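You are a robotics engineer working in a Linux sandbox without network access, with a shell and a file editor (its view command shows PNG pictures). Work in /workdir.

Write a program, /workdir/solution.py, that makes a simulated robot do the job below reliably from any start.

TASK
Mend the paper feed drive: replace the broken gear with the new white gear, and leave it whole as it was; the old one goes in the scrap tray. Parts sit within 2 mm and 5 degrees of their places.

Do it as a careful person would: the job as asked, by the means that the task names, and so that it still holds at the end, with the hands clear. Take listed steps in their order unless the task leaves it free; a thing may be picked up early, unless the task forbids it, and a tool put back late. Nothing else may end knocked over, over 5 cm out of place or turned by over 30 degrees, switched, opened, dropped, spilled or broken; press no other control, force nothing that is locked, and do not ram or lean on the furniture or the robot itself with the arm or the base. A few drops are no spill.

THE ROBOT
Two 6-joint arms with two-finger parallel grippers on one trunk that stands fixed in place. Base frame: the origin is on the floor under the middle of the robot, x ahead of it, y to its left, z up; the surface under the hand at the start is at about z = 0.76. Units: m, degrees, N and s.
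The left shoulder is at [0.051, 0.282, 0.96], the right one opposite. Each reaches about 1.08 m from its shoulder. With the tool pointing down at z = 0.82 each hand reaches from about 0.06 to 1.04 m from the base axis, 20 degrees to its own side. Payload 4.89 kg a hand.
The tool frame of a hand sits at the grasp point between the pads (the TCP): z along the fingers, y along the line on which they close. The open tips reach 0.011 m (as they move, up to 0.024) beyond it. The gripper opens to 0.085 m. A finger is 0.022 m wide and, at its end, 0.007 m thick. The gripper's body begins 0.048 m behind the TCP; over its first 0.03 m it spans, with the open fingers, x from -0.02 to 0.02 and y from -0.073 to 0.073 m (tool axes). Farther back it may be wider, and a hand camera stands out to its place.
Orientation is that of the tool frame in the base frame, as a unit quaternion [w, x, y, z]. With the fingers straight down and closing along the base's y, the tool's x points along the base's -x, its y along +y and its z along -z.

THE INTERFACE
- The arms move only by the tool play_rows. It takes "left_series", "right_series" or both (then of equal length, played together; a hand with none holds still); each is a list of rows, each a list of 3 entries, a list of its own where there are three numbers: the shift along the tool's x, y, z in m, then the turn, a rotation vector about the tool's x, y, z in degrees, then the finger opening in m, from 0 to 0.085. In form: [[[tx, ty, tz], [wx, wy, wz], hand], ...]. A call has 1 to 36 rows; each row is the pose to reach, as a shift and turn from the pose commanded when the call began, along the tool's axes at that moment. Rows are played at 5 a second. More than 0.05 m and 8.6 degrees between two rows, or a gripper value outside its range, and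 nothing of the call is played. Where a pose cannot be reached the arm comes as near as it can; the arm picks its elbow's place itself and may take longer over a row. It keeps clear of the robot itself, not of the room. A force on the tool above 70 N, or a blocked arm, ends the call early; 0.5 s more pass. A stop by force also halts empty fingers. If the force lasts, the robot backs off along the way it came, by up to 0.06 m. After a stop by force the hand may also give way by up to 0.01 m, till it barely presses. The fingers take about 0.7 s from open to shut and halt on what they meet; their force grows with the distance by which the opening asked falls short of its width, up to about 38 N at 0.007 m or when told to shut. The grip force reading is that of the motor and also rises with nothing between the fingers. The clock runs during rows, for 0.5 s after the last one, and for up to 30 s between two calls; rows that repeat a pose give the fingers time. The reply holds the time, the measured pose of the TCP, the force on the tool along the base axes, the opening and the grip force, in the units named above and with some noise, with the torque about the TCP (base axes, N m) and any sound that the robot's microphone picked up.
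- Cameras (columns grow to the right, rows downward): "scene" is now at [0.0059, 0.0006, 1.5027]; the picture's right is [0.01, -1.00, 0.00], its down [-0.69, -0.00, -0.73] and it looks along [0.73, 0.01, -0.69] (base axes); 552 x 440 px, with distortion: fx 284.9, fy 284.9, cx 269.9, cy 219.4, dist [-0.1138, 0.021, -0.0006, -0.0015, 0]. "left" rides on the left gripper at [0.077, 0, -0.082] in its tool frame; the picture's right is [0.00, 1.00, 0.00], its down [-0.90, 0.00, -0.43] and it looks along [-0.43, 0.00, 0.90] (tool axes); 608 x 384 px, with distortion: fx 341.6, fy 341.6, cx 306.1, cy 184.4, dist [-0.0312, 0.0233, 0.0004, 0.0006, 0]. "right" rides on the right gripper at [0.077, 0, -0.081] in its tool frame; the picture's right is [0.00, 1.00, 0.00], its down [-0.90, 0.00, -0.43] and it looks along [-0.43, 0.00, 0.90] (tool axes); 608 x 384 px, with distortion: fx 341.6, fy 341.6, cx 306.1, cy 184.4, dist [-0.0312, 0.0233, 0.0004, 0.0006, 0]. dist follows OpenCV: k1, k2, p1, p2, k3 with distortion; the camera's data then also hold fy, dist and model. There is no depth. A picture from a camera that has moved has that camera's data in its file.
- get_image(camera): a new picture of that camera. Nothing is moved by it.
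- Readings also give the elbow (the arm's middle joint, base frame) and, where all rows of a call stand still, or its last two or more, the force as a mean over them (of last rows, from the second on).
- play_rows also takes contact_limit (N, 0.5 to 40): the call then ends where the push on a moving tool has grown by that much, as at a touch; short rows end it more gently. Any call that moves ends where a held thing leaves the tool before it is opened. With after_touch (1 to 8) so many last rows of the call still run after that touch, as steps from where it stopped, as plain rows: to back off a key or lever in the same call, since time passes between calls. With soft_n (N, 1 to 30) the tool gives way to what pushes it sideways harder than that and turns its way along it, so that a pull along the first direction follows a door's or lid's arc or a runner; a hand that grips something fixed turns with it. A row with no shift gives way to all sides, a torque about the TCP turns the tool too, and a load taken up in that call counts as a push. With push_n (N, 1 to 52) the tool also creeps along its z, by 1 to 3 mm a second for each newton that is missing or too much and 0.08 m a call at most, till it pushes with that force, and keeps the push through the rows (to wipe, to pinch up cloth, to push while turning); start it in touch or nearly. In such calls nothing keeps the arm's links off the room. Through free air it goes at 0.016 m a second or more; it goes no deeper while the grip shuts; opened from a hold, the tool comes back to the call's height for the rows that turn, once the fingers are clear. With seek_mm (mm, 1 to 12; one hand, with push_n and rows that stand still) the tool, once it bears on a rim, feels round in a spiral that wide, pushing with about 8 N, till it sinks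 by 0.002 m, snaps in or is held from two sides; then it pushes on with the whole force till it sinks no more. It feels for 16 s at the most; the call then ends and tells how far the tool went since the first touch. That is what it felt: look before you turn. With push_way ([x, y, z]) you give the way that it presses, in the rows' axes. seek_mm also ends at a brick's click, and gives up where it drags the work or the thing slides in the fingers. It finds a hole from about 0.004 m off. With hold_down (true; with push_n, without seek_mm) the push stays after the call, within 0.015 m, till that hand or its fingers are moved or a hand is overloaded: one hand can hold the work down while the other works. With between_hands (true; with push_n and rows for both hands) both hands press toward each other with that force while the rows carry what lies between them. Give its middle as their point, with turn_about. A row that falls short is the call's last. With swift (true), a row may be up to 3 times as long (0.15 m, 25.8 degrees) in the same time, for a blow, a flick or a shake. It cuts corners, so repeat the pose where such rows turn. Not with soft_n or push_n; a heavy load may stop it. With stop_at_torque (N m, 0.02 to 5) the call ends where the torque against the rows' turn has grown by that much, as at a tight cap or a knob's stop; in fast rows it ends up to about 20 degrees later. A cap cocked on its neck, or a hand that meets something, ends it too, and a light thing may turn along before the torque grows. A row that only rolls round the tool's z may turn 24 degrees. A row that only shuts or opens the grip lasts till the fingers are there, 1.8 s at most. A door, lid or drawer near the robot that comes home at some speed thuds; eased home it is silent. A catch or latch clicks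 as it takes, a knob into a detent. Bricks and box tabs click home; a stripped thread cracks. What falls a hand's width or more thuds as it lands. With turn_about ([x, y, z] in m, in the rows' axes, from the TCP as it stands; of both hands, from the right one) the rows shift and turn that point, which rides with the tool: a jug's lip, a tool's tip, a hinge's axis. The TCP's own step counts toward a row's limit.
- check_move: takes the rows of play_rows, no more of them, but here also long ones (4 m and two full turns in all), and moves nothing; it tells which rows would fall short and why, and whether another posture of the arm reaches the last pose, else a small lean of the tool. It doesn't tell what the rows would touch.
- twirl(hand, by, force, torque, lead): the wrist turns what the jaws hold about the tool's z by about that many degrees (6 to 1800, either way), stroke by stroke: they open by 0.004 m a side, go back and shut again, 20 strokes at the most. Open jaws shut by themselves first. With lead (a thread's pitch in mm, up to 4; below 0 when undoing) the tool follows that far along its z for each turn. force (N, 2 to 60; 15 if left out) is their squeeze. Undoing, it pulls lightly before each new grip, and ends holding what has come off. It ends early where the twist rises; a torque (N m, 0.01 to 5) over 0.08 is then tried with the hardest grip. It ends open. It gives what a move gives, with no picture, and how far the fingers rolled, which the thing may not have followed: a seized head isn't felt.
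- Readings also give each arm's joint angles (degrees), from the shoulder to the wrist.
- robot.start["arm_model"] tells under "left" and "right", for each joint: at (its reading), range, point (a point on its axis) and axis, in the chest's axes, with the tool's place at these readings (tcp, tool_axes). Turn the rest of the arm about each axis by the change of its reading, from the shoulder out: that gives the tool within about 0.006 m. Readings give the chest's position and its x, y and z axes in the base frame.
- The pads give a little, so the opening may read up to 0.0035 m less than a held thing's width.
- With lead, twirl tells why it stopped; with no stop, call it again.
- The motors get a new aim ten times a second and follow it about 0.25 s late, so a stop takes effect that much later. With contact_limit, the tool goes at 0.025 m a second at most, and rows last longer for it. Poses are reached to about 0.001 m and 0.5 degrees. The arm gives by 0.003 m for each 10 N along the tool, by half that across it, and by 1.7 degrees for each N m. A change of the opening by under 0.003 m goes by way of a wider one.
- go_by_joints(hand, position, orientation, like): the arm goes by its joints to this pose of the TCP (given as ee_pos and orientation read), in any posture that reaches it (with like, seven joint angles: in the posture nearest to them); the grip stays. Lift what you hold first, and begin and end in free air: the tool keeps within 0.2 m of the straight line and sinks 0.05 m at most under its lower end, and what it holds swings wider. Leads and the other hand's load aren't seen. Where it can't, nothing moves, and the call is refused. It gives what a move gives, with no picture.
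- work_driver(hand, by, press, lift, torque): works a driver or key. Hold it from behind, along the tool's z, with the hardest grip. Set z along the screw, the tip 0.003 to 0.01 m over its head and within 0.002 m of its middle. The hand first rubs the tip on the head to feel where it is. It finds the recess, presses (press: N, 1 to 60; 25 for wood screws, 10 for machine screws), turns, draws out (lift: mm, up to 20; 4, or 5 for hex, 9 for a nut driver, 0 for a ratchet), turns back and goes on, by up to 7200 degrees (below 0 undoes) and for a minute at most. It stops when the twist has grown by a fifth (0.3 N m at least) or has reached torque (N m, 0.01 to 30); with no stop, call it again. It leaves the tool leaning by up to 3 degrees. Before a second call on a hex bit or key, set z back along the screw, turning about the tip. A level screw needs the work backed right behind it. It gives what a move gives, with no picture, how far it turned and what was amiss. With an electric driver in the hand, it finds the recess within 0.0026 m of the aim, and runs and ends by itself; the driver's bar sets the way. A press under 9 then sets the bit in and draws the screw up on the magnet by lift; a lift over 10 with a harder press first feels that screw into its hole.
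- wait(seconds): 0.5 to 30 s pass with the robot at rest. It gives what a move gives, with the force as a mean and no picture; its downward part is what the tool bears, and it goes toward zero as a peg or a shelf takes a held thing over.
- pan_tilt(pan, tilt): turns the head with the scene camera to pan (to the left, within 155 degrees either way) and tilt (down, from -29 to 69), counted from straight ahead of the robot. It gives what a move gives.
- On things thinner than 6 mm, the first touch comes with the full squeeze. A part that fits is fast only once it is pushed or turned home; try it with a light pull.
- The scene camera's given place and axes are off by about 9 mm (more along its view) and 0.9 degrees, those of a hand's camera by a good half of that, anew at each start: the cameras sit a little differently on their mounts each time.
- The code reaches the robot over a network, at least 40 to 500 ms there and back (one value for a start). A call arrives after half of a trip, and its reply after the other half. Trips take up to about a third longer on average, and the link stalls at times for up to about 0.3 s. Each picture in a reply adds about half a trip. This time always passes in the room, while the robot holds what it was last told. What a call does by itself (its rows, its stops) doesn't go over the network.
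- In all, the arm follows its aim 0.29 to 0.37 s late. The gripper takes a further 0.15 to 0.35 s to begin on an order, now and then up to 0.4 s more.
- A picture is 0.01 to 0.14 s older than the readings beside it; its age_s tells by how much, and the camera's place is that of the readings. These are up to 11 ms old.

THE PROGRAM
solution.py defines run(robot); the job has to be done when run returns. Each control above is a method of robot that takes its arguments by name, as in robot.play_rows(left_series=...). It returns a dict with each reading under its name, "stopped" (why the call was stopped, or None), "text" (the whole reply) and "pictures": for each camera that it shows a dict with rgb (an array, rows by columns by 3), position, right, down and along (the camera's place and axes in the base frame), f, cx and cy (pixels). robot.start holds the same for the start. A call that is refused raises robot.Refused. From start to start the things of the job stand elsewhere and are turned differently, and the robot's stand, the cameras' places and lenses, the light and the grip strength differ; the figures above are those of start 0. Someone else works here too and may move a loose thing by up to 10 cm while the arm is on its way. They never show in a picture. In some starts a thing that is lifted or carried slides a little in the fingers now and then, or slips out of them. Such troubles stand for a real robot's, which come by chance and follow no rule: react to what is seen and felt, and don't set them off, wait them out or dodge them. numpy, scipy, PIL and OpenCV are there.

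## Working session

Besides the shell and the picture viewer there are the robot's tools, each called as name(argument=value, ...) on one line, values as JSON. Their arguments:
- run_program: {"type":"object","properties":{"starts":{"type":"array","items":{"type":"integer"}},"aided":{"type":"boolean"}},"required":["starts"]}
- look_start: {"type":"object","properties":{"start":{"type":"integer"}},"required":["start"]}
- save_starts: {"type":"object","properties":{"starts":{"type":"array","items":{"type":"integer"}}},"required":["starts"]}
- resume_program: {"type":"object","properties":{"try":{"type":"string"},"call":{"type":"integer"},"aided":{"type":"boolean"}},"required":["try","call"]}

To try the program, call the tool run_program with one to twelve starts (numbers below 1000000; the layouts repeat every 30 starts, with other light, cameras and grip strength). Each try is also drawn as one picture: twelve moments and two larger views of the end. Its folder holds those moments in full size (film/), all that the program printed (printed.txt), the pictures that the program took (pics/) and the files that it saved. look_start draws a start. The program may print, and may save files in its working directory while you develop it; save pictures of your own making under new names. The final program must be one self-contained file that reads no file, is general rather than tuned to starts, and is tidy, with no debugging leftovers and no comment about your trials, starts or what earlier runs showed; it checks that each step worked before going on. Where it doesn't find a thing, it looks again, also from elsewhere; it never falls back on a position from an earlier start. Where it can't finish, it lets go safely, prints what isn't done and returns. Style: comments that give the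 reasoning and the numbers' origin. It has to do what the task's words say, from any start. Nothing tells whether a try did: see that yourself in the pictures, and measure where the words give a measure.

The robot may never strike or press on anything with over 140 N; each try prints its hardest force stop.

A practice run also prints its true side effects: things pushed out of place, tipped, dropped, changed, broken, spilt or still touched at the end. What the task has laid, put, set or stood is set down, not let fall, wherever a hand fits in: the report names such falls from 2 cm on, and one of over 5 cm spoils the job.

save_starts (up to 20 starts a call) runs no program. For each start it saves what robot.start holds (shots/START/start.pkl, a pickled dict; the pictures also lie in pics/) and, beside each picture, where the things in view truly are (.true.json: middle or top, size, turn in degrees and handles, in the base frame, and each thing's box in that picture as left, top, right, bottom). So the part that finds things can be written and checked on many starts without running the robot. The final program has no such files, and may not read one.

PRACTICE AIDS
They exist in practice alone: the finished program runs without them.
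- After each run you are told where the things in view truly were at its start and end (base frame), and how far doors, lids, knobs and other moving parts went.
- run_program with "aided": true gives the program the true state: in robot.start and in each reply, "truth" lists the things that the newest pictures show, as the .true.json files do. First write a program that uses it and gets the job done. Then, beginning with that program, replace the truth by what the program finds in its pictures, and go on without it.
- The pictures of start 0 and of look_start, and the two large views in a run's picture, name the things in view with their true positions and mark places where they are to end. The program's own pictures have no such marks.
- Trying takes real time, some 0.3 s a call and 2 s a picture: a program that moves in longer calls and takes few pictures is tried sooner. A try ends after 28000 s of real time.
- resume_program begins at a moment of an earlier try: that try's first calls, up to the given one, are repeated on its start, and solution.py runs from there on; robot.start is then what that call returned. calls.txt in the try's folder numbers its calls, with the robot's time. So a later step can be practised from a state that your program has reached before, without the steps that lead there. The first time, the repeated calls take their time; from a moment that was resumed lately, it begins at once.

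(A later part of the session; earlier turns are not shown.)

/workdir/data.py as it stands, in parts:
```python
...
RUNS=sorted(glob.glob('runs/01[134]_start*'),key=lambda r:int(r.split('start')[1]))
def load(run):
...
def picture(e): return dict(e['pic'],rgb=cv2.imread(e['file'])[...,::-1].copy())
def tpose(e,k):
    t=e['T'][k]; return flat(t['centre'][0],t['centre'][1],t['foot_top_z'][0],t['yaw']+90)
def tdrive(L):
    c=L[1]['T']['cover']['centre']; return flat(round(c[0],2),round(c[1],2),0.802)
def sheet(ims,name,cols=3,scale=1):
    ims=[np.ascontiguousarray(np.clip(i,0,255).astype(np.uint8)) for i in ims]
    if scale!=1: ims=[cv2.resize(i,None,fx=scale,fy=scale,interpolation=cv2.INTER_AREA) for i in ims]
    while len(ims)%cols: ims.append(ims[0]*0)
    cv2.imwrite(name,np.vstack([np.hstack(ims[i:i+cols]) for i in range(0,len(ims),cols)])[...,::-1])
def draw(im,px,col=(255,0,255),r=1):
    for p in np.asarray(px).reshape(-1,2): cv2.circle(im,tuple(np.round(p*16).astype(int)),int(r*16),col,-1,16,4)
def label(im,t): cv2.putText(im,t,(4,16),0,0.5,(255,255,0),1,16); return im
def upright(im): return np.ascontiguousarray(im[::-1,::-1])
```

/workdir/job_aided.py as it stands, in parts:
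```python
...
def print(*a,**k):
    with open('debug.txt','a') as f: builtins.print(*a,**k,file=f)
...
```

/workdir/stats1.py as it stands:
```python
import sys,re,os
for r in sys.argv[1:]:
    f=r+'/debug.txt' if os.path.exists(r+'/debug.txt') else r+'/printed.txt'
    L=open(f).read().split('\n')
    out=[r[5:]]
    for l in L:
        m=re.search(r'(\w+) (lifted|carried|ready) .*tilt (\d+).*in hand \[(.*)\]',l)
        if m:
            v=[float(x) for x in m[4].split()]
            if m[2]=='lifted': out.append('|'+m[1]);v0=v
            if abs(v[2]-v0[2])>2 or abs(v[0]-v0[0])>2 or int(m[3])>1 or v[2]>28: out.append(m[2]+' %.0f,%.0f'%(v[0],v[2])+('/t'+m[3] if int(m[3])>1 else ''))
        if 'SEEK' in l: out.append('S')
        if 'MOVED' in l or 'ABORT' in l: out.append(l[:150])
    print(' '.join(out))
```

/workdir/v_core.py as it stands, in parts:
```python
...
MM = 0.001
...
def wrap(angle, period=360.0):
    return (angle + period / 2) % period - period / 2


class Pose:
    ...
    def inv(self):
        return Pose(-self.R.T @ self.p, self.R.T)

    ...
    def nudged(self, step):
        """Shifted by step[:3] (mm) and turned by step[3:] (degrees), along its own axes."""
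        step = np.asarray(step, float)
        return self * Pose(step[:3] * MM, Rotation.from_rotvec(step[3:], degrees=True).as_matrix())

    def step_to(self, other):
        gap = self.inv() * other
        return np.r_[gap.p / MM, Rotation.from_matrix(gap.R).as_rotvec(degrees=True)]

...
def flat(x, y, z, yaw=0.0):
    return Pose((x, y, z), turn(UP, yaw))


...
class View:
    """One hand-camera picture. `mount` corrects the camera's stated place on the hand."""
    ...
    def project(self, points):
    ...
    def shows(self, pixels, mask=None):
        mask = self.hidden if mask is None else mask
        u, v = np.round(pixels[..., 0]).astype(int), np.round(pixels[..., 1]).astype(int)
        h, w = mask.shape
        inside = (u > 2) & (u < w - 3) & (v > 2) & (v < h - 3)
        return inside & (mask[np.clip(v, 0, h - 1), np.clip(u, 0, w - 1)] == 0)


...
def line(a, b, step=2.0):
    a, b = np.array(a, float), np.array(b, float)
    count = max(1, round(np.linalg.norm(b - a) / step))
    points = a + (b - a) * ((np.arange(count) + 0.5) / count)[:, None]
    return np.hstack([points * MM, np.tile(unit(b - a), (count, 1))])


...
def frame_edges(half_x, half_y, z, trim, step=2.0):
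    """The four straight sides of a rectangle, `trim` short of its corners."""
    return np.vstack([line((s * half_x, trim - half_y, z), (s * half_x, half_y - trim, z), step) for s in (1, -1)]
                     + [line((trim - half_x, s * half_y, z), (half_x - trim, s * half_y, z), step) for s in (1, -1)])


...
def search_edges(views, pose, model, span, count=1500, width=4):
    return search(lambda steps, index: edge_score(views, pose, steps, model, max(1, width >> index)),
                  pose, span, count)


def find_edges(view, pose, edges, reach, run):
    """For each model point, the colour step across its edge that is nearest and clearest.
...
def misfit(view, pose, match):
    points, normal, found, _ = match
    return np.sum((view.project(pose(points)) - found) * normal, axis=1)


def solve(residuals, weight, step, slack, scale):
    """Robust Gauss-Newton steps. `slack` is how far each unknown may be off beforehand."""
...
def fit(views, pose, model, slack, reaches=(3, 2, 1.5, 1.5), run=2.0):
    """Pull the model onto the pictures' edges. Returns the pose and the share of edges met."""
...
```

View /workdir/pics/z2.png

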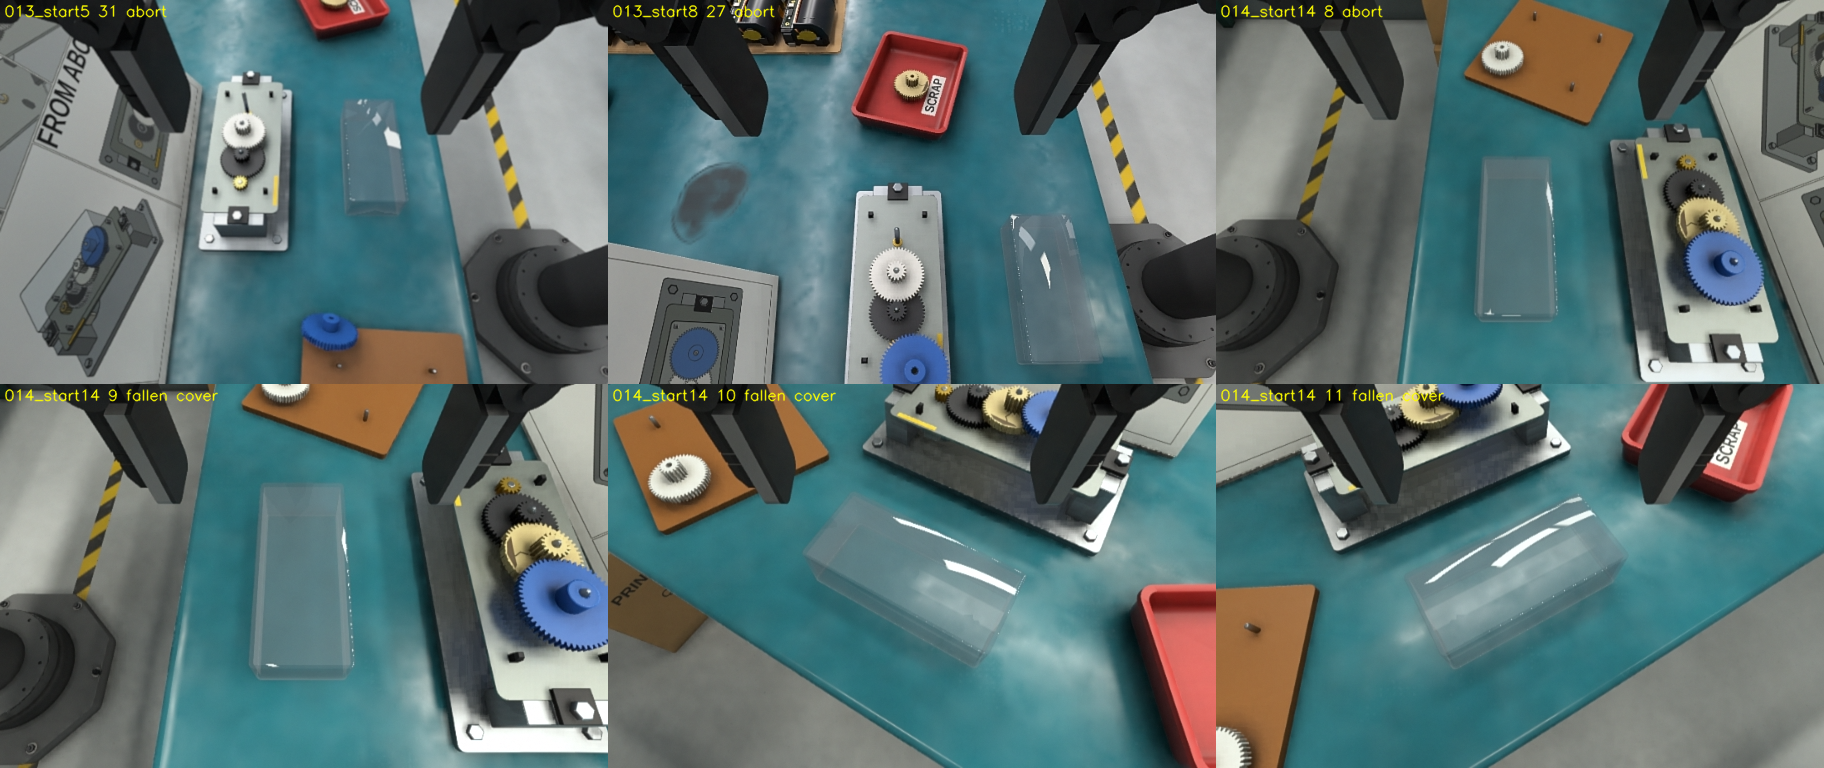

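```bash
cd /workdir && cat > v_cover.py <<'E'
from v_gear import *


def cover_edges(eye):
    """The edges of the cover's faces that look at the camera. Its frame is the middle of its rim."""
    x, y = eye[:2] / MM
    edges = [frame_edges(27, 60, 36, 2, 3)]
    for s in (1, -1):
        if s * x > 27:
            edges.append(line((27 * s, -58, 0), (27 * s, 58, 0), 3))
        if s * y > 60:
            edges.append(line((-25, 60 * s, 0), (25, 60 * s, 0), 3))
        edges += [line((27 * s, 60 * t, 2), (27 * s, 60 * t, 34), 3) for t in (1, -1) if s * x > 27 or t * y > 60]
    return np.vstack(edges)


def find_cover(views, guess, span):
    span = np.array(span, float)
    count = int(np.clip(2 * np.prod(np.maximum(1, span / (2, 2, 3, 3, 3, 2))), 500, 40000))
    pose, score = search_edges(views, guess, cover_edges, span, count, 4)
    pose, share = fit(views, pose, cover_edges, np.minimum(span, 3))
    return pose, score, share
E
cat > t_cover.py <<'E'
from data import *
from v_cover import *
import time,sys
from collections import defaultdict
M=pickle.load(open('mounts.pkl','rb'))
rng=np.random.default_rng(0)
R=defaultdict(list); bad=[]
for r in RUNS:
    L=load(r); n=0
    for i,e in enumerate(L):
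        k,*ph=e['tag'].split()
        if k!='cover' or (r,e['side']) not in M or e['w']<0.01: continue
        v=View(picture(e),e['w'],M[r,e['side']][0]); T=tpose(e,k); T=flat(*T.p,wrap(T.yaw,180))
        where='drive' if np.hypot(*(T.p-tdrive(L).p)[:2])<0.02 else 'table'
        held=ph[0] in('lifted','carried','ready')
        span=np.array((1.5,10,10,10,1,2)) if held else np.array((60,60,0,0,0,15)) if where=='table' else np.array((4,4,6,3,3,3))
        t=time.time()
        p,score,share=find_cover([v],T.nudged(rng.uniform(-.6,.6,6)*span),span)
        d=T.inv()*p; err=d.p/MM*(np.sign(v.tool.R[1,0]) if 1 else 1); err[2]=d.p[2]/MM
        key=(ph[0] if held else 'free',where)
        R[key].append(np.r_[err,d.yaw,p.tilt-e['T'][k]['tilt'],score,share,time.time()-t])
        if np.abs(err*(1,1,.6)).max()>2.2 or share<0.4:
            len(bad)<18 and print(r[9:],i,e['tag'],where,R[key][-1])
            im=v.rgb.astype(np.uint8); draw(im,v.project(p(cover_edges(p.inv()(v.camera.p))[:,:3])),r=0.6); bad.append(label(upright(im).copy(),'%s %d'%(r[9:],i)))
for k,a in R.items():
    a=np.array(a); print(k,len(a),'med',np.median(a,0),'sd',1.48*np.median(abs(a-np.median(a,0)),0)[:5],'min',a.min(0)[5:7])
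if bad: sheet(bad[:9],'pics/z2.png',3)
print(len(bad),'bad')
E
python t_cover.py
```

```text
start1 7 cover lifted drive [-0.86 -0.25 -5.1   0.44  0.49  0.15  0.72  0.12]
start1 8 cover carried table [-0.55 -0.13 -5.98  0.82  0.91  0.16  0.69  0.12]
start1 31 cover carried drive [-1.06  0.09 -5.36  0.17  0.62  0.17  0.62  0.12]
start1 32 cover ready drive [ -1.57  -3.15 -15.12   0.19   8.93   0.16   0.4    0.12]
start1 33 cover after drive [-2.11 -2.93 -4.09  1.21  6.52  0.22  0.4   0.14]
start2 6 cover lifted drive [-0.07 -0.38 -6.78 -0.01  0.29  0.2   0.73  0.12]
start2 7 cover carried table [-0.02 -0.62 -5.68 -0.21  0.42  0.19  0.74  0.12]
start2 34 cover carried drive [-0.05 -0.3  -6.22  0.01  0.38  0.17  0.69  0.12]
start3 6 cover before drive [ 0.3  -2.29 -4.84  0.4   6.83  0.25  0.5   0.12]
start3 7 cover lifted drive [-1.34  0.62 -5.8  -0.64  0.39  0.15  0.73  0.12]
start3 8 cover carried table [-0.55 -0.18 -5.37 -0.53  0.5   0.18  0.65  0.12]
start3 30 cover lifted table [-0.41  0.   -6.76  0.05  0.79  0.15  0.72  0.12]
start3 31 cover carried drive [-0.85 -2.6  -4.51 -0.3   1.17  0.15  0.73  0.12]
start3 32 cover ready drive [  0.19  -1.9  -13.47  -0.26   9.01   0.16   0.64   0.12]
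start3 33 cover after drive [-0.   -1.92 -4.17  0.3   6.56  0.26  0.42  0.12]
start4 7 cover carried table [ 0.17 -0.24 -5.27  0.12  0.84  0.17  0.67  0.11]
start4 29 cover lifted table [-0.38  0.15 -5.51 -0.08  0.51  0.19  0.71  0.12]
start4 30 cover carried drive [1.49 2.28 4.27 0.16 0.93 0.16 0.65 0.12]
('free', 'drive') 41 med [ 0.38 -0.   -0.67  0.17  1.81  0.26  0.61  0.12] sd [0.78 0.93 2.65 0.56 1.3 ] min [0.1  0.36]
('lifted', 'drive') 22 med [-0.02  0.06 -2.22 -0.15  1.01  0.15  0.66  0.12] sd [0.63 0.79 4.34 0.5  0.92] min [0.12 0.48]
('carried', 'table') 22 med [-0.48 -0.15 -5.25 -0.22  1.05  0.17  0.68  0.12] sd [0.87 0.67 1.05 0.65 0.68] min [0.13 0.42]
('free', 'table') 43 med [-0.01 -0.65  0.   -0.03  0.    0.21  0.54  0.35] sd [1.42 0.76 0.   0.39 0.  ] min [0.17 0.37]
('lifted', 'table') 19 med [-0.    0.08 -4.69  0.05  0.82  0.16  0.7   0.12] sd [0.61 0.87 2.08 0.47 0.46] min [0.12 0.36]
('carried', 'drive') 18 med [ 0.26  0.27 -3.52 -0.04  1.18  0.16  0.64  0.12] sd [1.06 0.96 4.19 0.32 0.9 ] min [0.13 0.52]
('ready', 'drive') 19 med [-0.41 -0.41 -6.02 -0.26  1.6   0.16  0.62  0.12] sd [0.74 1.26 3.59 0.57 1.66] min [0.11 0.33]
89 bad
```

View /workdir/pics/z2.png

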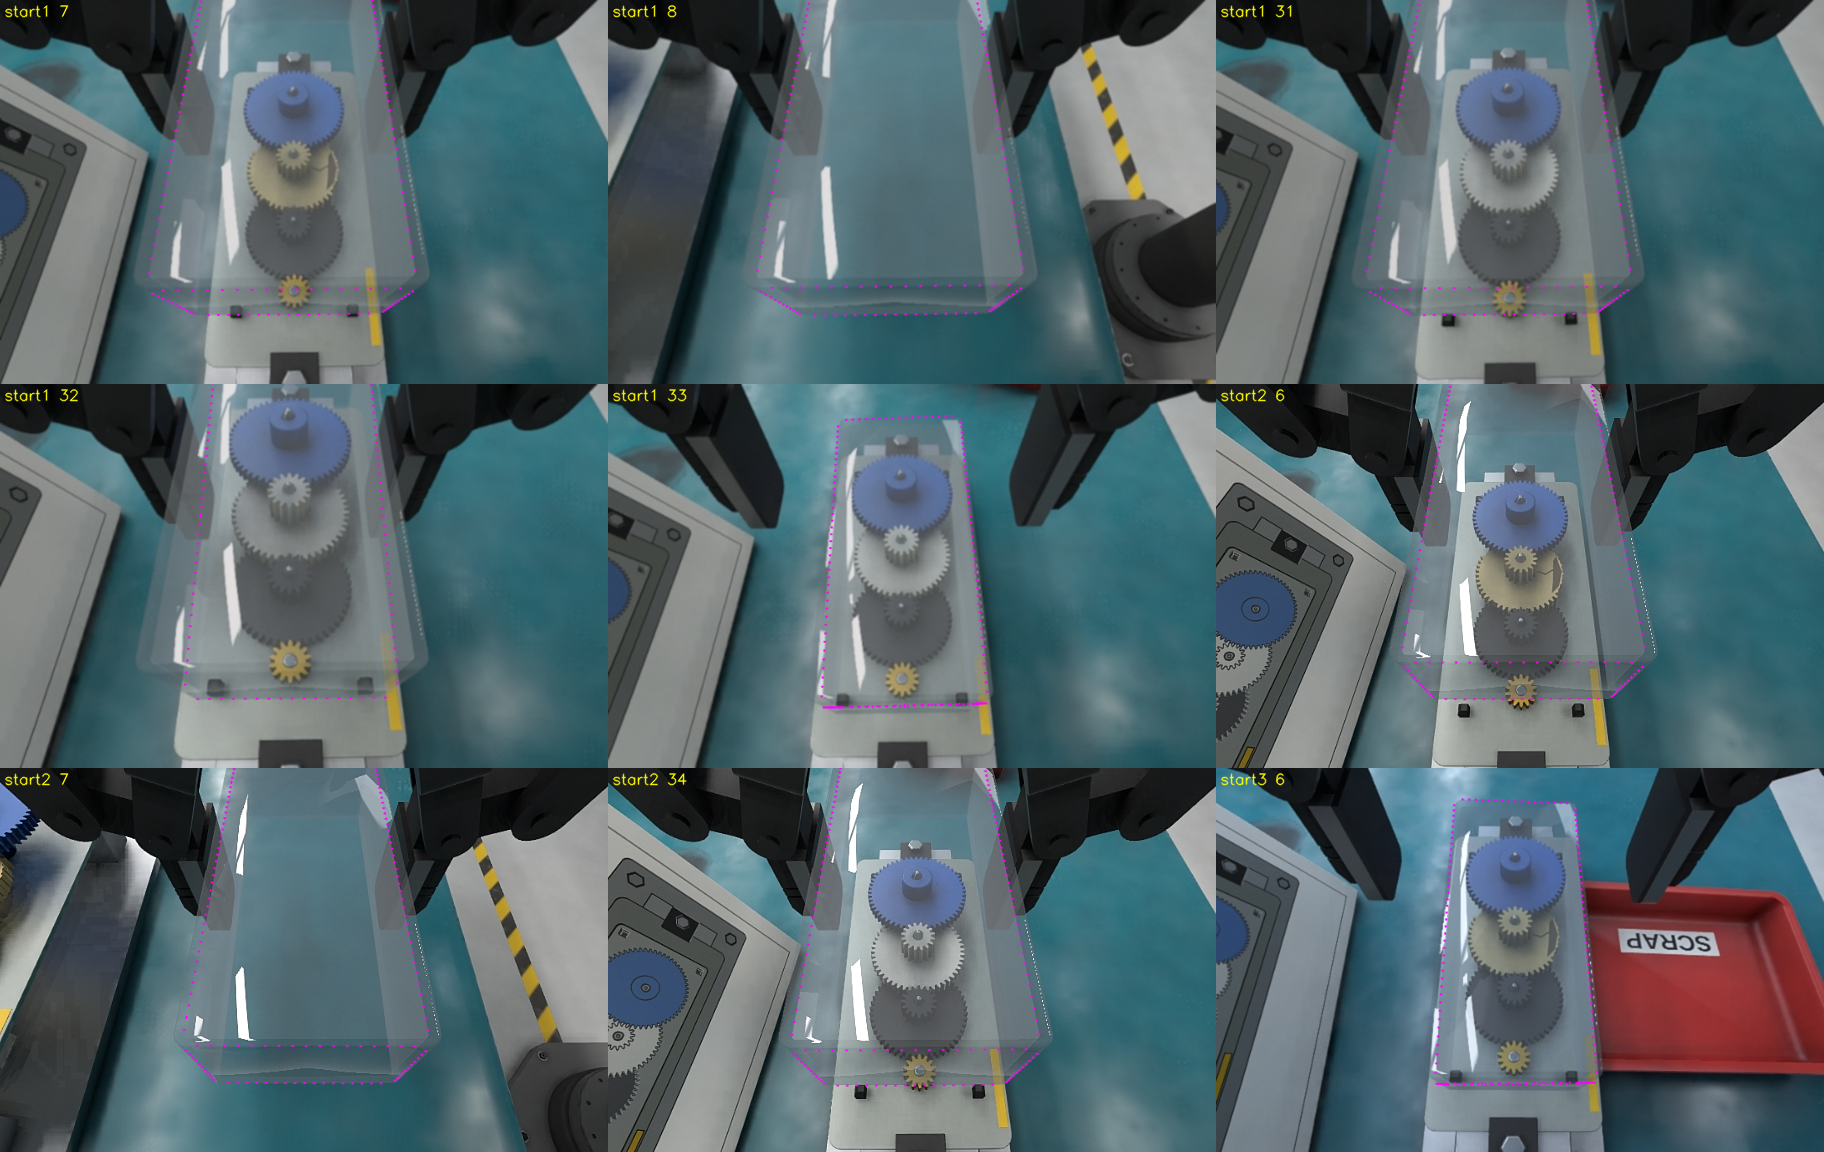

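```bash
cd /workdir && cat > z4.py <<'E'
from data import *
ims=[]
for r,i in (('011_start2',7),('011_start2',8),('014_start14',10),('014_start14',11)):
    e=load('runs/'+r)[i]; im=upright(picture(e)['rgb']).astype(np.float32)
    if 'fallen' in e['tag']: im=im[80:300,160:460]
    else: im=im[40:360,90:526]
    im=cv2.resize(im,(872,640),interpolation=cv2.INTER_CUBIC)
    g=cv2.GaussianBlur(im,(0,0),25)
    ims.append((im-g)*4+128)
sheet(ims,'pics/z2.png',2)
E
python z4.py
```

```text
(no output)
```

View /workdir/pics/z2.png

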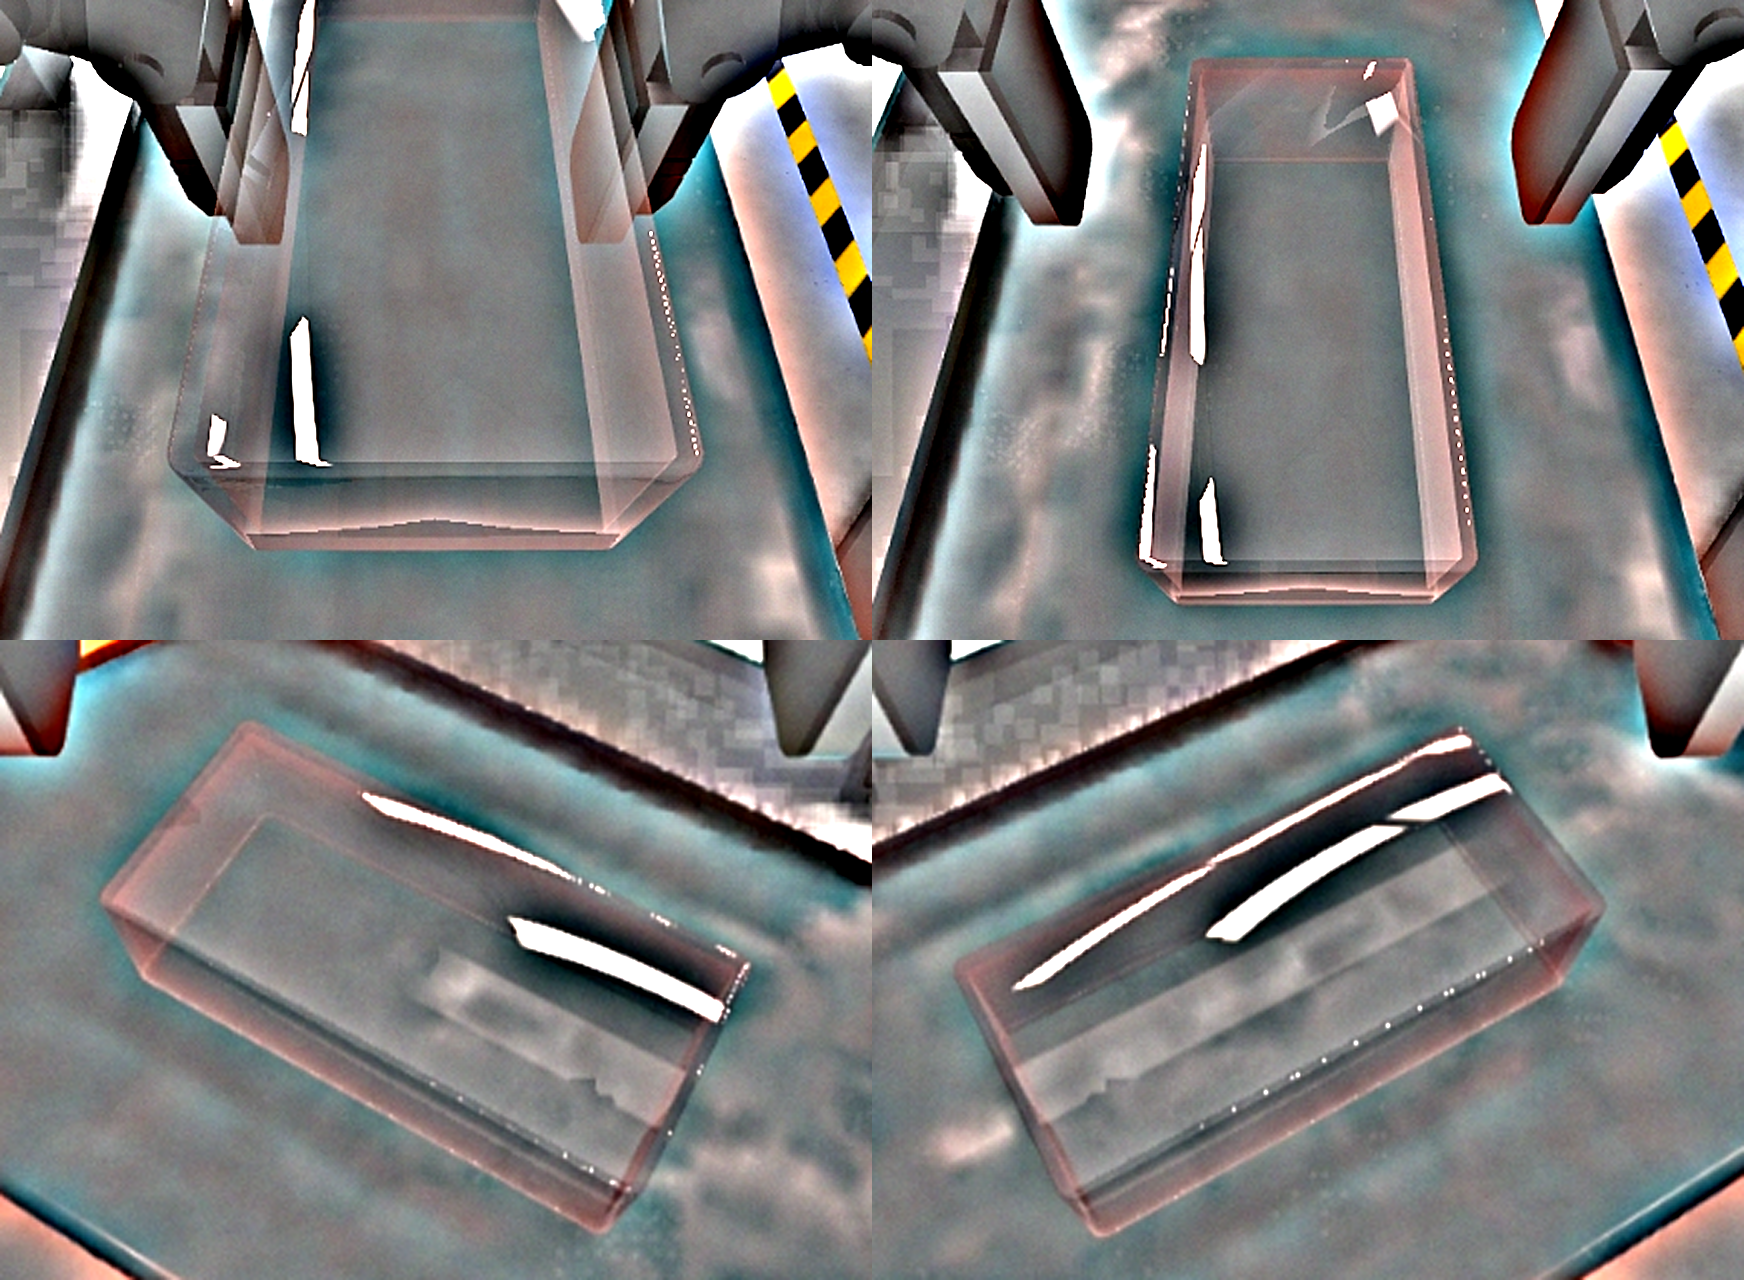

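```bash
cd /workdir && python - <<'E'
s=open('v_cover.py').read()
a=s.index('def cover_edges'); b=s.index('def find_cover')
s=s[:a]+'''def cover_edges(eye):
    """The clear cover (54 x 120 x 36, walls of 2) shows its outline and its inner edges.

    Its frame is the middle of its rim."""
    x, y = eye[:2] / MM
    edges = [frame_edges(25, 58, 34, 2, 4)]
    for s in (1, -1):
        if s * x > 27:
            edges.append(line((27 * s, -58, 0), (27 * s, 58, 0)))
        else:
            edges += [line((26.8 * s, -58, 35.6), (26.8 * s, 58, 35.6)), line((25 * s, -56, 0), (25 * s, 56, 0), 4)]
        if s * y > 60:
            edges.append(line((-25, 60 * s, 0), (25, 60 * s, 0), 1))
        else:
            edges += [line((-25, 59.8 * s, 35.6), (25, 59.8 * s, 35.6), 1), line((-23, 58 * s, 0), (23, 58 * s, 0), 4)]
        edges += [line((27 * s, 60 * t, 2), (27 * s, 60 * t, 34)) for t in (1, -1) if (s * x > 27) != (t * y > 60)]
    return np.vstack(edges)


'''+s[b:]
open('v_cover.py','w').write(s)
E
python t_cover.py
```

```text
start1 31 cover carried drive [-1.26  0.15 -3.8   0.37  0.96  0.11  0.54  0.2 ]
start2 6 cover lifted drive [ 0.27 -0.21 -4.9   0.11  1.03  0.17  0.59  0.18]
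start3 7 cover lifted drive [-2.07  0.47 -4.53 -0.74  1.9   0.12  0.58  0.2 ]
start6 7 cover lifted drive [-0.85 -0.23 -5.31 -0.69  0.91  0.14  0.62  0.19]
start6 29 cover before table [-0.12 -2.35  0.   -0.14  0.    0.21  0.4   0.95]
start6 31 cover carried drive [-0.26 -0.05 -4.24 -0.41  1.09  0.14  0.56  0.19]
start7 32 cover ready drive [ 2.64  0.03 -0.45 -0.11  2.07  0.11  0.49  0.2 ]
start9 31 cover carried drive [ -2.38  -2.91 -13.89   0.21   0.39   0.16   0.55   0.22]
start12 9 cover after table [-0.84 -1.58  0.   -0.89  0.    0.19  0.32  1.17]
start12 29 cover before table [-0.2  -0.69  0.   -0.13  0.    0.25  0.38  0.86]
start12 33 cover after drive [-0.16  2.23  2.64 -0.14  0.24  0.26  0.74  0.18]
start13 29 cover before table [-3.21 -1.1   0.    0.4   0.    0.12  0.25  0.76]
start13 30 cover before table [-1.1  -2.51  0.    0.08  0.    0.19  0.45  0.87]
start13 32 cover carried drive [-0.96 -2.46  0.56  0.15  0.98  0.1   0.44  0.19]
start13 33 cover ready drive [ 1.2   1.55  6.89 -1.18  1.65  0.08  0.52  0.18]
start16 29 cover before table [-2.18 -0.06  0.   -0.29  0.    0.13  0.36  0.77]
start16 31 cover lifted table [-1.7   1.21  4.03  0.48 -1.91  0.13  0.58  0.19]
start16 32 cover carried table [  1.74  -3.98 -14.74  -0.07  -6.81   0.12   0.35   0.19]
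('free', 'drive') 41 med [-0.1   0.93  1.94  0.1   1.04  0.23  0.62  0.19] sd [0.66 0.57 0.81 0.36 0.88] min [0.08 0.37]
('lifted', 'drive') 22 med [-0.28  0.42 -0.12 -0.08  0.8   0.13  0.61  0.19] sd [0.82 0.92 2.98 0.36 0.87] min [0.11 0.5 ]
('carried', 'table') 22 med [ 0.04  0.85  1.93 -0.09  0.78  0.14  0.62  0.19] sd [0.76 0.34 0.52 0.33 0.9 ] min [0.12 0.34]
('free', 'table') 43 med [-0.43 -1.35  0.    0.08  0.    0.19  0.47  0.87] sd [0.54 0.73 0.   0.46 0.  ] min [0.12 0.25]
('lifted', 'table') 19 med [-0.51  1.09  1.82  0.    0.6   0.14  0.66  0.19] sd [0.55 0.57 0.72 0.25 0.35] min [0.1  0.53]
('carried', 'drive') 18 med [-0.27  0.42 -0.48 -0.37  1.04  0.14  0.55  0.19] sd [0.99 0.73 2.5  0.4  0.71] min [0.1  0.38]
('ready', 'drive') 19 med [ 0.19  1.08  0.57 -0.04  1.65  0.12  0.57  0.19] sd [0.86 0.61 1.42 0.4  1.44] min [0.08 0.4 ]
27 bad
```

View /workdir/pics/z2.png

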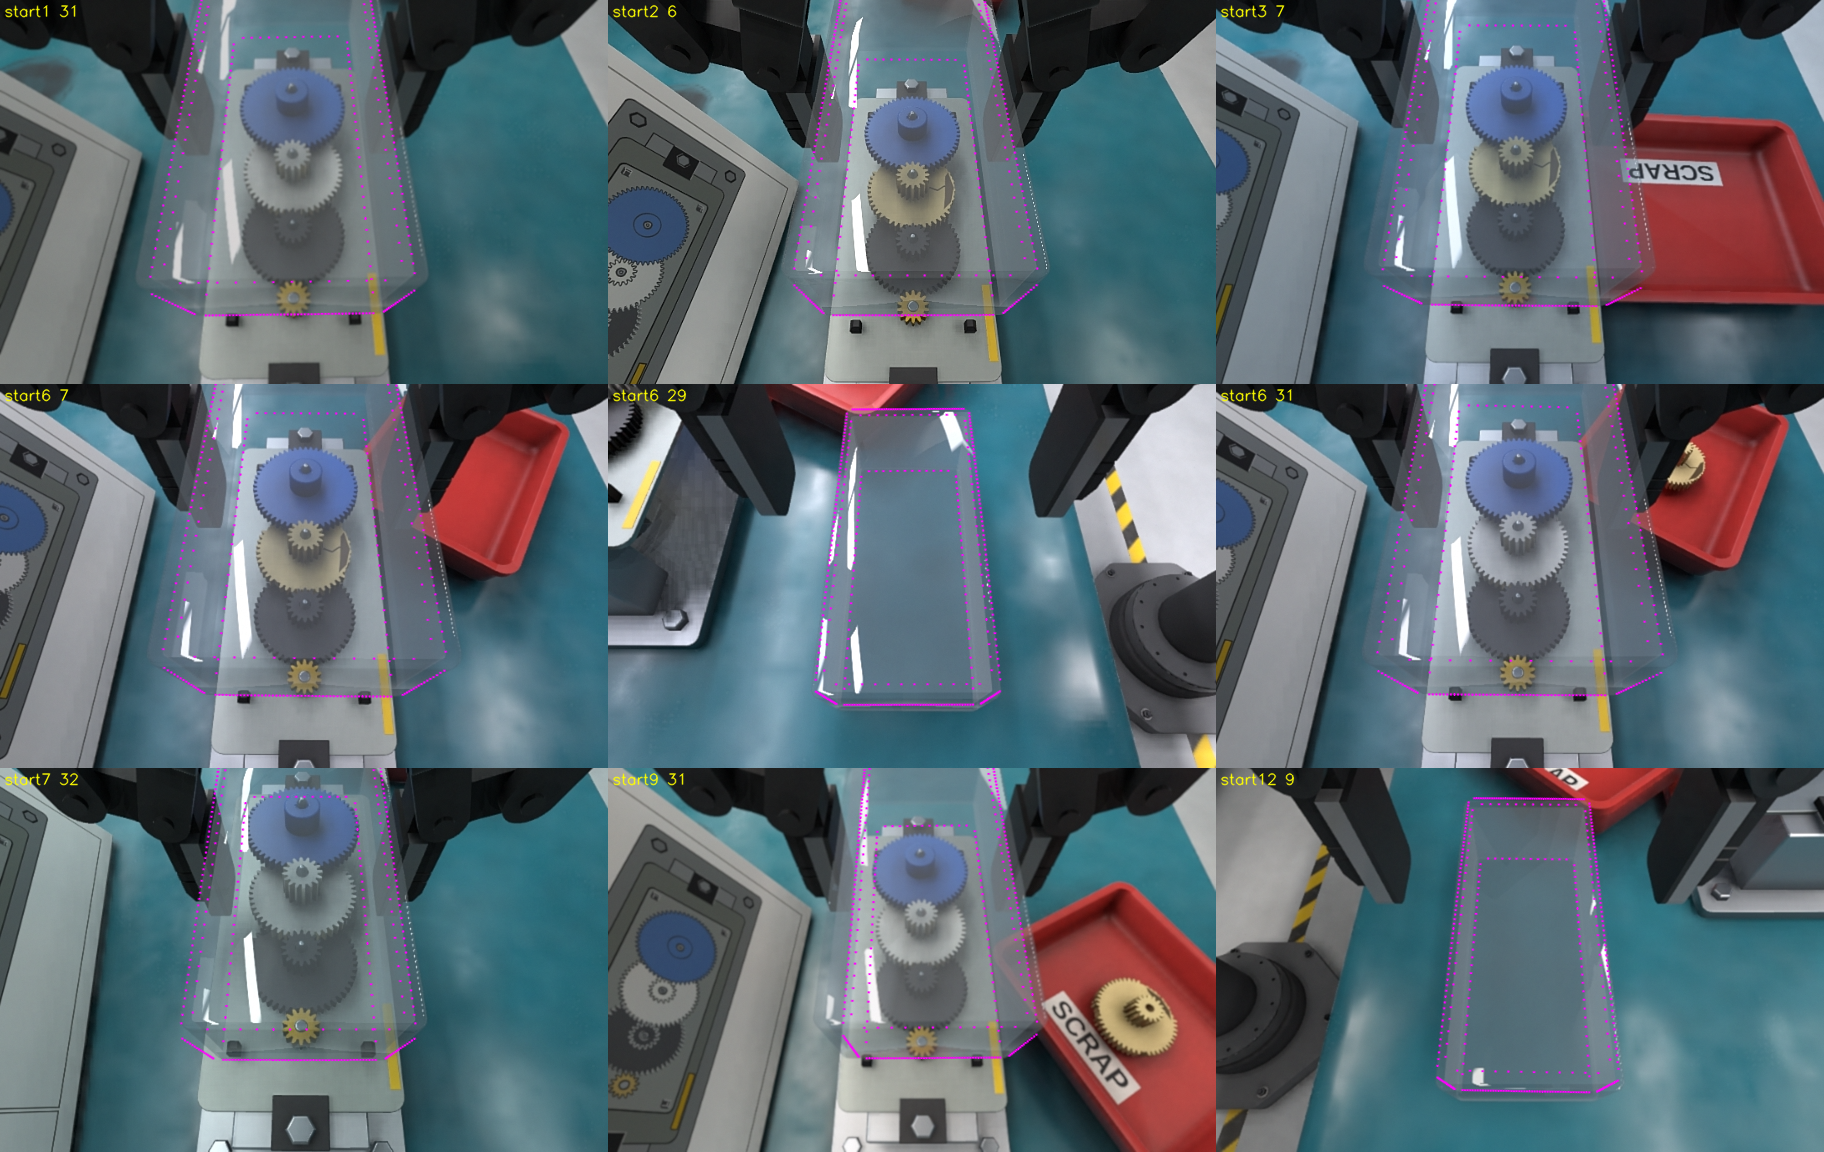

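```bash
cd /workdir && cat > dim5.py <<'E'
from data import *
from v_cover import *
from scipy.sparse import lil_matrix
M=pickle.load(open('mounts.pkl','rb'))
P=dict(xo=26.8,zo=35.6,xi=25,zi=34,xb=25,yb=60,yt=59.8,yi=58,ybi=58,xv=27,xob=27,z0=0)
def model(P,eye):
    x,y=eye[:2]/MM; g=lambda a,b,n: line(a,b,np.linalg.norm(np.subtract(a,b))/n)
    E=[]
    for s in (1,-1):
        E+=[g((P['xi']*s,-54,P['zi']),(P['xi']*s,54,P['zi']),25),g((-22,P['yi']*s,P['zi']),(22,P['yi']*s,P['zi']),12)]
        if s*x>27: E.append(g((P['xob']*s,-58,P['z0']),(P['xob']*s,58,P['z0']),50))
        else: E+=[g((P['xo']*s,-57,P['zo']),(P['xo']*s,57,P['zo']),50),g((P['xb']*s,-56,P['z0']),(P['xb']*s,56,P['z0']),25)]
        if s*y>60: E.append(g((-25,P['yb']*s,P['z0']),(25,P['yb']*s,P['z0']),50))
        else: E+=[g((-24,P['yt']*s,P['zo']),(24,P['yt']*s,P['zo']),40),g((-23,P['ybi']*s,P['z0']),(23,P['ybi']*s,P['z0']),12)]
        E+=[g((P['xv']*s,P['yb']*t,2),(P['xv']*s,P['yb']*t,33),16) for t in (1,-1) if (s*x>27)!=(t*y>60)]
    return np.vstack(E)
D=[]
for r in RUNS:
    L=load(r)
    for i,e in enumerate(L):
        if e['tag'] not in('cover carried','cover after','fallen cover','cover before') or (r,e['side']) not in M or e['w']<0.01 : continue
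        if e['tag']=='cover before' and i>20: continue
        T=tpose(e,'cover'); T=flat(*T.p,wrap(T.yaw,180))
        if e['tag']=='cover carried' and i>20: continue
        v=View(picture(e),e['w'],M[r,e['side']][0])
        p,sc,sh=find_cover([v],T,(1.5,1.5,2,1,1,1))
        if sh>0.45: D.append([v,T,T.step_to(p),e['tag']])
print(len(D))
keys=list(P)
for it in range(6):
    H=np.eye(len(keys))/2**2; g=np.zeros(len(keys)); back=[]; sh=[]
    for d in D:
        v,T,st,_=d; p=T.nudged(st); eye=p.inv()(v.camera.p); E=model(P,eye); seen=v.shows(v.project(p(E[:,:3])))
        m=find_edges(v,p,E,2 if it<3 else 1.5,2)
        f=lambda Q,s: misfit(v,T.nudged(s),(model(Q,eye)[seen,:3],)+m[1:])
        e0=f(P,st); w=m[3]**2/(1+(e0/0.5)**2)/1.5**2; sh.append(np.mean((abs(e0)<.7)&(m[3]>.3)))
        A=np.column_stack([(f(P,st+0.01*np.eye(6)[k])-e0)/0.01 for k in range(6)]); B=np.column_stack([(f({**P,k:P[k]+0.01},st)-e0)/0.01 for k in keys])
        pr=1/np.array([.7,.7,.5,.5,.5,.5])**2
        AA=np.linalg.inv(A.T*w@A+np.diag(pr)); AB=A.T*w@B; ga=A.T*w@e0+pr*st
        H+=B.T*w@B-AB.T@AA@AB; g+=B.T*w@e0-AB.T@AA@ga; back.append((AA,AB,ga))
    dx=-np.linalg.solve(H,g)
    for d,(AA,AB,ga) in zip(D,back): d[2]=d[2]-AA@(ga+AB@dx)
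    P={k:P[k]+x for k,x in zip(keys,dx)}
    print(np.mean(sh).round(2),{k:round(float(x),1) for k,x in P.items()})
for t in set(d[3] for d in D): print(t,np.mean([d[2]*np.array([1,np.sign(d[0].tool.R[1,0]),1,1,1,1]) for d in D if d[3]==t],0))
E
python dim5.py
```

```text
84
0.66 {'xo': 27.0, 'zo': 36.7, 'xi': 25.4, 'zi': 34.3, 'xb': 25.2, 'yb': 60.9, 'yt': 60.0, 'yi': 58.8, 'ybi': 58.2, 'xv': 27.1, 'xob': 26.9, 'z0': 1.0}
0.66 {'xo': 26.9, 'zo': 36.9, 'xi': 25.4, 'zi': 34.2, 'xb': 25.2, 'yb': 60.9, 'yt': 59.7, 'yi': 58.8, 'ybi': 58.0, 'xv': 26.8, 'xob': 26.9, 'z0': 1.3}
0.66 {'xo': 26.9, 'zo': 37.1, 'xi': 25.4, 'zi': 34.2, 'xb': 25.2, 'yb': 61.0, 'yt': 59.5, 'yi': 58.8, 'ybi': 58.0, 'xv': 26.4, 'xob': 26.9, 'z0': 1.4}
0.66 {'xo': 26.9, 'zo': 37.2, 'xi': 25.4, 'zi': 34.2, 'xb': 25.2, 'yb': 61.0, 'yt': 59.4, 'yi': 58.8, 'ybi': 58.1, 'xv': 26.0, 'xob': 26.9, 'z0': 1.5}
0.68 {'xo': 26.8, 'zo': 37.3, 'xi': 25.4, 'zi': 34.2, 'xb': 25.2, 'yb': 61.0, 'yt': 59.3, 'yi': 58.8, 'ybi': 58.2, 'xv': 25.8, 'xob': 26.9, 'z0': 1.4}
0.72 {'xo': 26.8, 'zo': 37.4, 'xi': 25.4, 'zi': 34.2, 'xb': 25.2, 'yb': 61.0, 'yt': 59.3, 'yi': 58.8, 'ybi': 58.4, 'xv': 25.7, 'xob': 26.8, 'z0': 1.4}
cover after [ 0.    0.11 -0.03 -0.07 -0.09 -0.02]
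cover carried [ 0.02 -0.03  0.07 -0.01  0.07 -0.07]
fallen cover [ 0.26 -0.22  0.02  0.1  -0.07 -0.03]
cover before [-0.04 -0.06 -0.01  0.   -0.11  0.08]
```

```bash
cd /workdir && python - <<'E'
s=open('v_cover.py').read()
a=s.index('def cover_edges'); b=s.index('def find_cover')
s=s[:a]+'''def cover_edges(eye):
    """The clear cover shows its outline and its walls' inner edges. Its frame is the middle of its rim."""
    x, y = eye[:2] / MM
    edges = [frame_edges(25.4, 58.8, 34.2, 4, 4)]
    for s in (1, -1):
        if s * x > 27:
            edges.append(line((26.9 * s, -58, 1.4), (26.9 * s, 58, 1.4)))
        else:
            edges += [line((26.8 * s, -57, 37.4), (26.8 * s, 57, 37.4)), line((25.2 * s, -56, 1.4), (25.2 * s, 56, 1.4), 4)]
        if s * y > 60:
            edges.append(line((-25, 61 * s, 1.4), (25, 61 * s, 1.4), 1))
        else:
            edges += [line((-24, 59.3 * s, 37.4), (24, 59.3 * s, 37.4), 1), line((-23, 58.4 * s, 1.4), (23, 58.4 * s, 1.4), 4)]
        edges += [line((25.7 * s, 61 * t, 2), (25.7 * s, 61 * t, 33)) for t in (1, -1) if (s * x > 27) != (t * y > 60)]
    return np.vstack(edges)


'''+s[b:]
open('v_cover.py','w').write(s)
E
python t_cover.py; python stats1.py runs/01[134]_* | cut -c1-220 | head -30
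```

```text
start3 7 cover lifted drive [-2.16 -0.63 -6.67 -0.79  1.58  0.12  0.56  0.18]
start3 30 cover lifted table [ 0.7   0.93  6.12 -0.14  1.67  0.12  0.64  0.2 ]
start3 31 cover carried drive [-2.1  -0.04 -3.92 -0.29  0.77  0.14  0.62  0.2 ]
start6 7 cover lifted drive [-0.91 13.69 -8.17 -0.52  0.71  0.13  0.35  0.19]
start6 31 cover carried drive [-0.51 -1.13 -5.24 -0.39  1.49  0.16  0.61  0.21]
start13 29 cover before table [-3.26 -0.31  0.    0.04  0.    0.13  0.34  0.79]
start16 29 cover before table [-2.83 -0.74  0.    0.16  0.    0.19  0.48  0.88]
start16 32 cover carried table [  2.03  -5.42 -17.17   0.1   -5.93   0.11   0.44   0.2 ]
start16 34 cover after drive [  0.9   -7.15   8.17  -0.14 -24.88   0.07   0.38   0.2 ]
start18 34 cover carried drive [-0.35 -0.47 -3.67 -0.46  1.13  0.18  0.67  0.18]
start31 8 cover carried table [ -2.97  -1.73 -17.26   0.04   0.53   0.14   0.49   0.19]
start32 6 cover lifted drive [ 0.07 -0.75 -3.79  0.16  0.24  0.15  0.66  0.19]
('free', 'drive') 41 med [-0.12 -0.04 -0.09  0.02  0.79  0.26  0.66  0.19] sd [0.51 0.6  0.86 0.25 0.5 ] min [0.07 0.38]
('lifted', 'drive') 22 med [-0.34 -0.27 -0.45 -0.04  0.47  0.16  0.73  0.19] sd [0.66 0.66 1.07 0.4  0.3 ] min [0.12 0.35]
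('carried', 'table') 22 med [-0.2  -0.2   0.07 -0.06  0.29  0.17  0.81  0.19] sd [0.62 0.46 0.25 0.39 0.2 ] min [0.11 0.44]
('free', 'table') 43 med [-0.11  0.19  0.    0.05  0.    0.28  0.77  0.85] sd [0.6  0.51 0.   0.32 0.  ] min [0.13 0.34]
('lifted', 'table') 19 med [-0.17 -0.05  0.11 -0.04  0.32  0.18  0.8   0.19] sd [0.48 0.51 0.31 0.21 0.22] min [0.12 0.58]
('carried', 'drive') 18 med [-0.03 -0.15 -0.2   0.01  0.53  0.16  0.71  0.19] sd [0.57 0.49 0.73 0.39 0.33] min [0.12 0.52]
('ready', 'drive') 19 med [-0.09  0.02 -0.15  0.02  0.4   0.14  0.74  0.19] sd [0.92 0.41 0.52 0.41 0.12] min [0.11 0.56]
12 bad
011_start1 |cover |blue |old |new S |blue S |cover
011_start2 |cover |blue |old |new |blue S |cover
013_start10 |cover |blue |old |new |blue |cover
013_start3 |cover |blue S |old |new S |blue |cover
013_start4 |cover |blue S |old |new |blue S |cover
013_start5 |cover |blue |old |new |blue carried 63,125/t54 ABORT dropped
013_start6 |cover |blue |old |new |blue S |cover
013_start7 |cover |blue |old |new |blue |cover
013_start8 |cover |blue |old |new |blue carried 82,67 ABORT dropped
013_start9 |cover |blue |old |new |blue |cover carried 1,27 ready 0,27
014_start11 |cover |blue S |old |new |blue S |cover
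014_start12 |cover |blue |old |new |blue |cover
014_start13 |cover |blue |old |new |blue |cover
014_start14 |cover carried 0,61 ABORT dropped
014_start15 |cover |blue carried -0,21 ready -0,21 |old |new S |blue |cover
014_start16 |cover |blue |old |new |blue |cover lifted 0,22/t3 carried -5,24/t7 ready -10,18
014_start17 |cover |blue |old |new |blue |cover
014_start18 |cover |blue S |old |new |blue |cover
014_start19 |cover |blue carried 1,32 ready 1,31 |old |new S |blue |cover
014_start30 |cover |blue lifted 1,25/t4 carried 1,26/t4 ready 1,26/t4 |old |new |blue |cover carried -1,24 ready -0,24
014_start31 |cover |blue |old |new |blue |cover
014_start32 |cover |blue |old |new |blue S |cover
```

```bash
cd /workdir && grep -n "" runs/011_start1/calls.txt | cut -c1-70 | awk 'NR>28 && NR<76' | paste - - | column -t -s $'\t' | cut -c1-150; cat mk.sh; grep -n "lift\|PLAN" runs/011_start1/debug.txt | cut -c1-80 | head -30
```

```text
#!/bin/bash
cat lib.py $1 > solution.pybash: column: command not found
grep: runs/011_start1/debug.txt: No such file or directory
```

```bash
cd /workdir && ls runs/011_start1 runs/014_start11; grep -n "lift\|PLAN" runs/014_start11/debug.txt | grep -v "in hand" | cut -c1-60 | head -20; cut -c1-32 runs/014_start11/calls.txt | sed -n 28,85p | paste - - - -
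```

```text
runs/011_start1:
calls.txt
film
film.png
log.pkl
pics
printed.txt
solution.py

runs/014_start11:
calls.txt
debug.txt
film
film.png
log.pkl
pics
printed.txt
solution.py
8:PLAN cover left lean 0 [0.79  0.07  0.802] 0 -> [0.665 0.0
18:   l lift t 28.7 p [0.7901 0.0702 0.8352] err [ 0.1  0.2 
19:   l lift t 30.7 p [0.7909 0.0694 0.8671] err [ 0.9 -0.6 
26:PLAN blue left lean 0 [0.79   0.0375 0.803 ] 0 -> [0.7816
32:   l lift t 52.0 p [0.7899 0.0378 0.8373] err [-0.1  0.3 
33:   l lift t 54.0 p [0.7899 0.0371 0.8692] err [-0.1 -0.4 
47:PLAN old right lean 0 [0.79   0.0662 0.803 ] 0 -> [ 0.759
57:   r lift t 100.6 p [0.79   0.0665 0.838 ] err [ 0.   0.3
58:   r lift t 102.6 p [0.7898 0.0665 0.8705] err [-0.2  0.3
65:PLAN new right lean 5 [0.706 0.236 0.766] -15 -> [0.79   
71:   r lift t 130.3 p [0.7054 0.2353 0.8023] err [-0.2  0.6
72:   r lift t 132.3 p [0.7057 0.2351 0.834 ] err [ 0.1  0.4
84:PLAN blue back
90:   l lift t 167.2 p [0.7793 0.2507 0.8001] err [-0.7 -0.3
91:   l lift t 169.2 p [0.7789 0.2508 0.8327] err [-1.1 -0.2
105:PLAN cover back
113:   l lift t 206.2 p [0.6291 0.0009 0.7929] err [ 0.1 -0.
114:   l lift t 208.2 p [0.6283 0.0009 0.825 ] err [-0.7 -0.
28 45.4 s play_rows	29 45.5 s get_image	30 48.4 s play_rows	31 50.2 s play_rows
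32 52.0 s play_rows	33 54.0 s play_rows	34 54.2 s get_image	35 57.7 s play_rows
36 57.9 s get_image	37 59.1 s play_rows	38 60.7 s play_rows	39 62.5 s play_rows
40 62.7 s get_image	41 64.6 s play_rows	42 67.9 s play_rows	43 69.1 s play_rows
44 71.2 s play_rows	45 73.5 s play_rows	46 73.7 s get_image	47 78.2 s play_rows
48 82.8 s play_rows	49 83.0 s get_image	50 85.4 s play_rows	51 85.6 s get_image
52 88.1 s play_rows	53 88.2 s get_image	54 90.5 s play_rows	55 90.7 s get_image
56 94.0 s play_rows	57 94.1 s get_image	58 97.0 s play_rows	59 98.8 s play_rows
60 100.6 s play_rows	61 102.6 s play_rows	62 102.8 s get_image	63 106.7 s play_rows
64 106.8 s get_image	65 108.1 s play_rows	66 109.7 s play_rows	67 112.8 s play_rows
68 114.4 s play_rows	69 116.8 s play_rows	70 116.9 s get_image	71 122.3 s play_rows
72 122.4 s get_image	73 125.3 s play_rows	74 126.5 s play_rows	75 128.5 s play_rows
76 130.3 s play_rows	77 132.3 s play_rows	78 132.5 s get_image	79 135.8 s play_rows
80 135.9 s get_image	81 137.4 s play_rows	82 139.2 s play_rows	83 139.4 s get_image
84 142.1 s play_rows	85 144.5 s play_rows		
```

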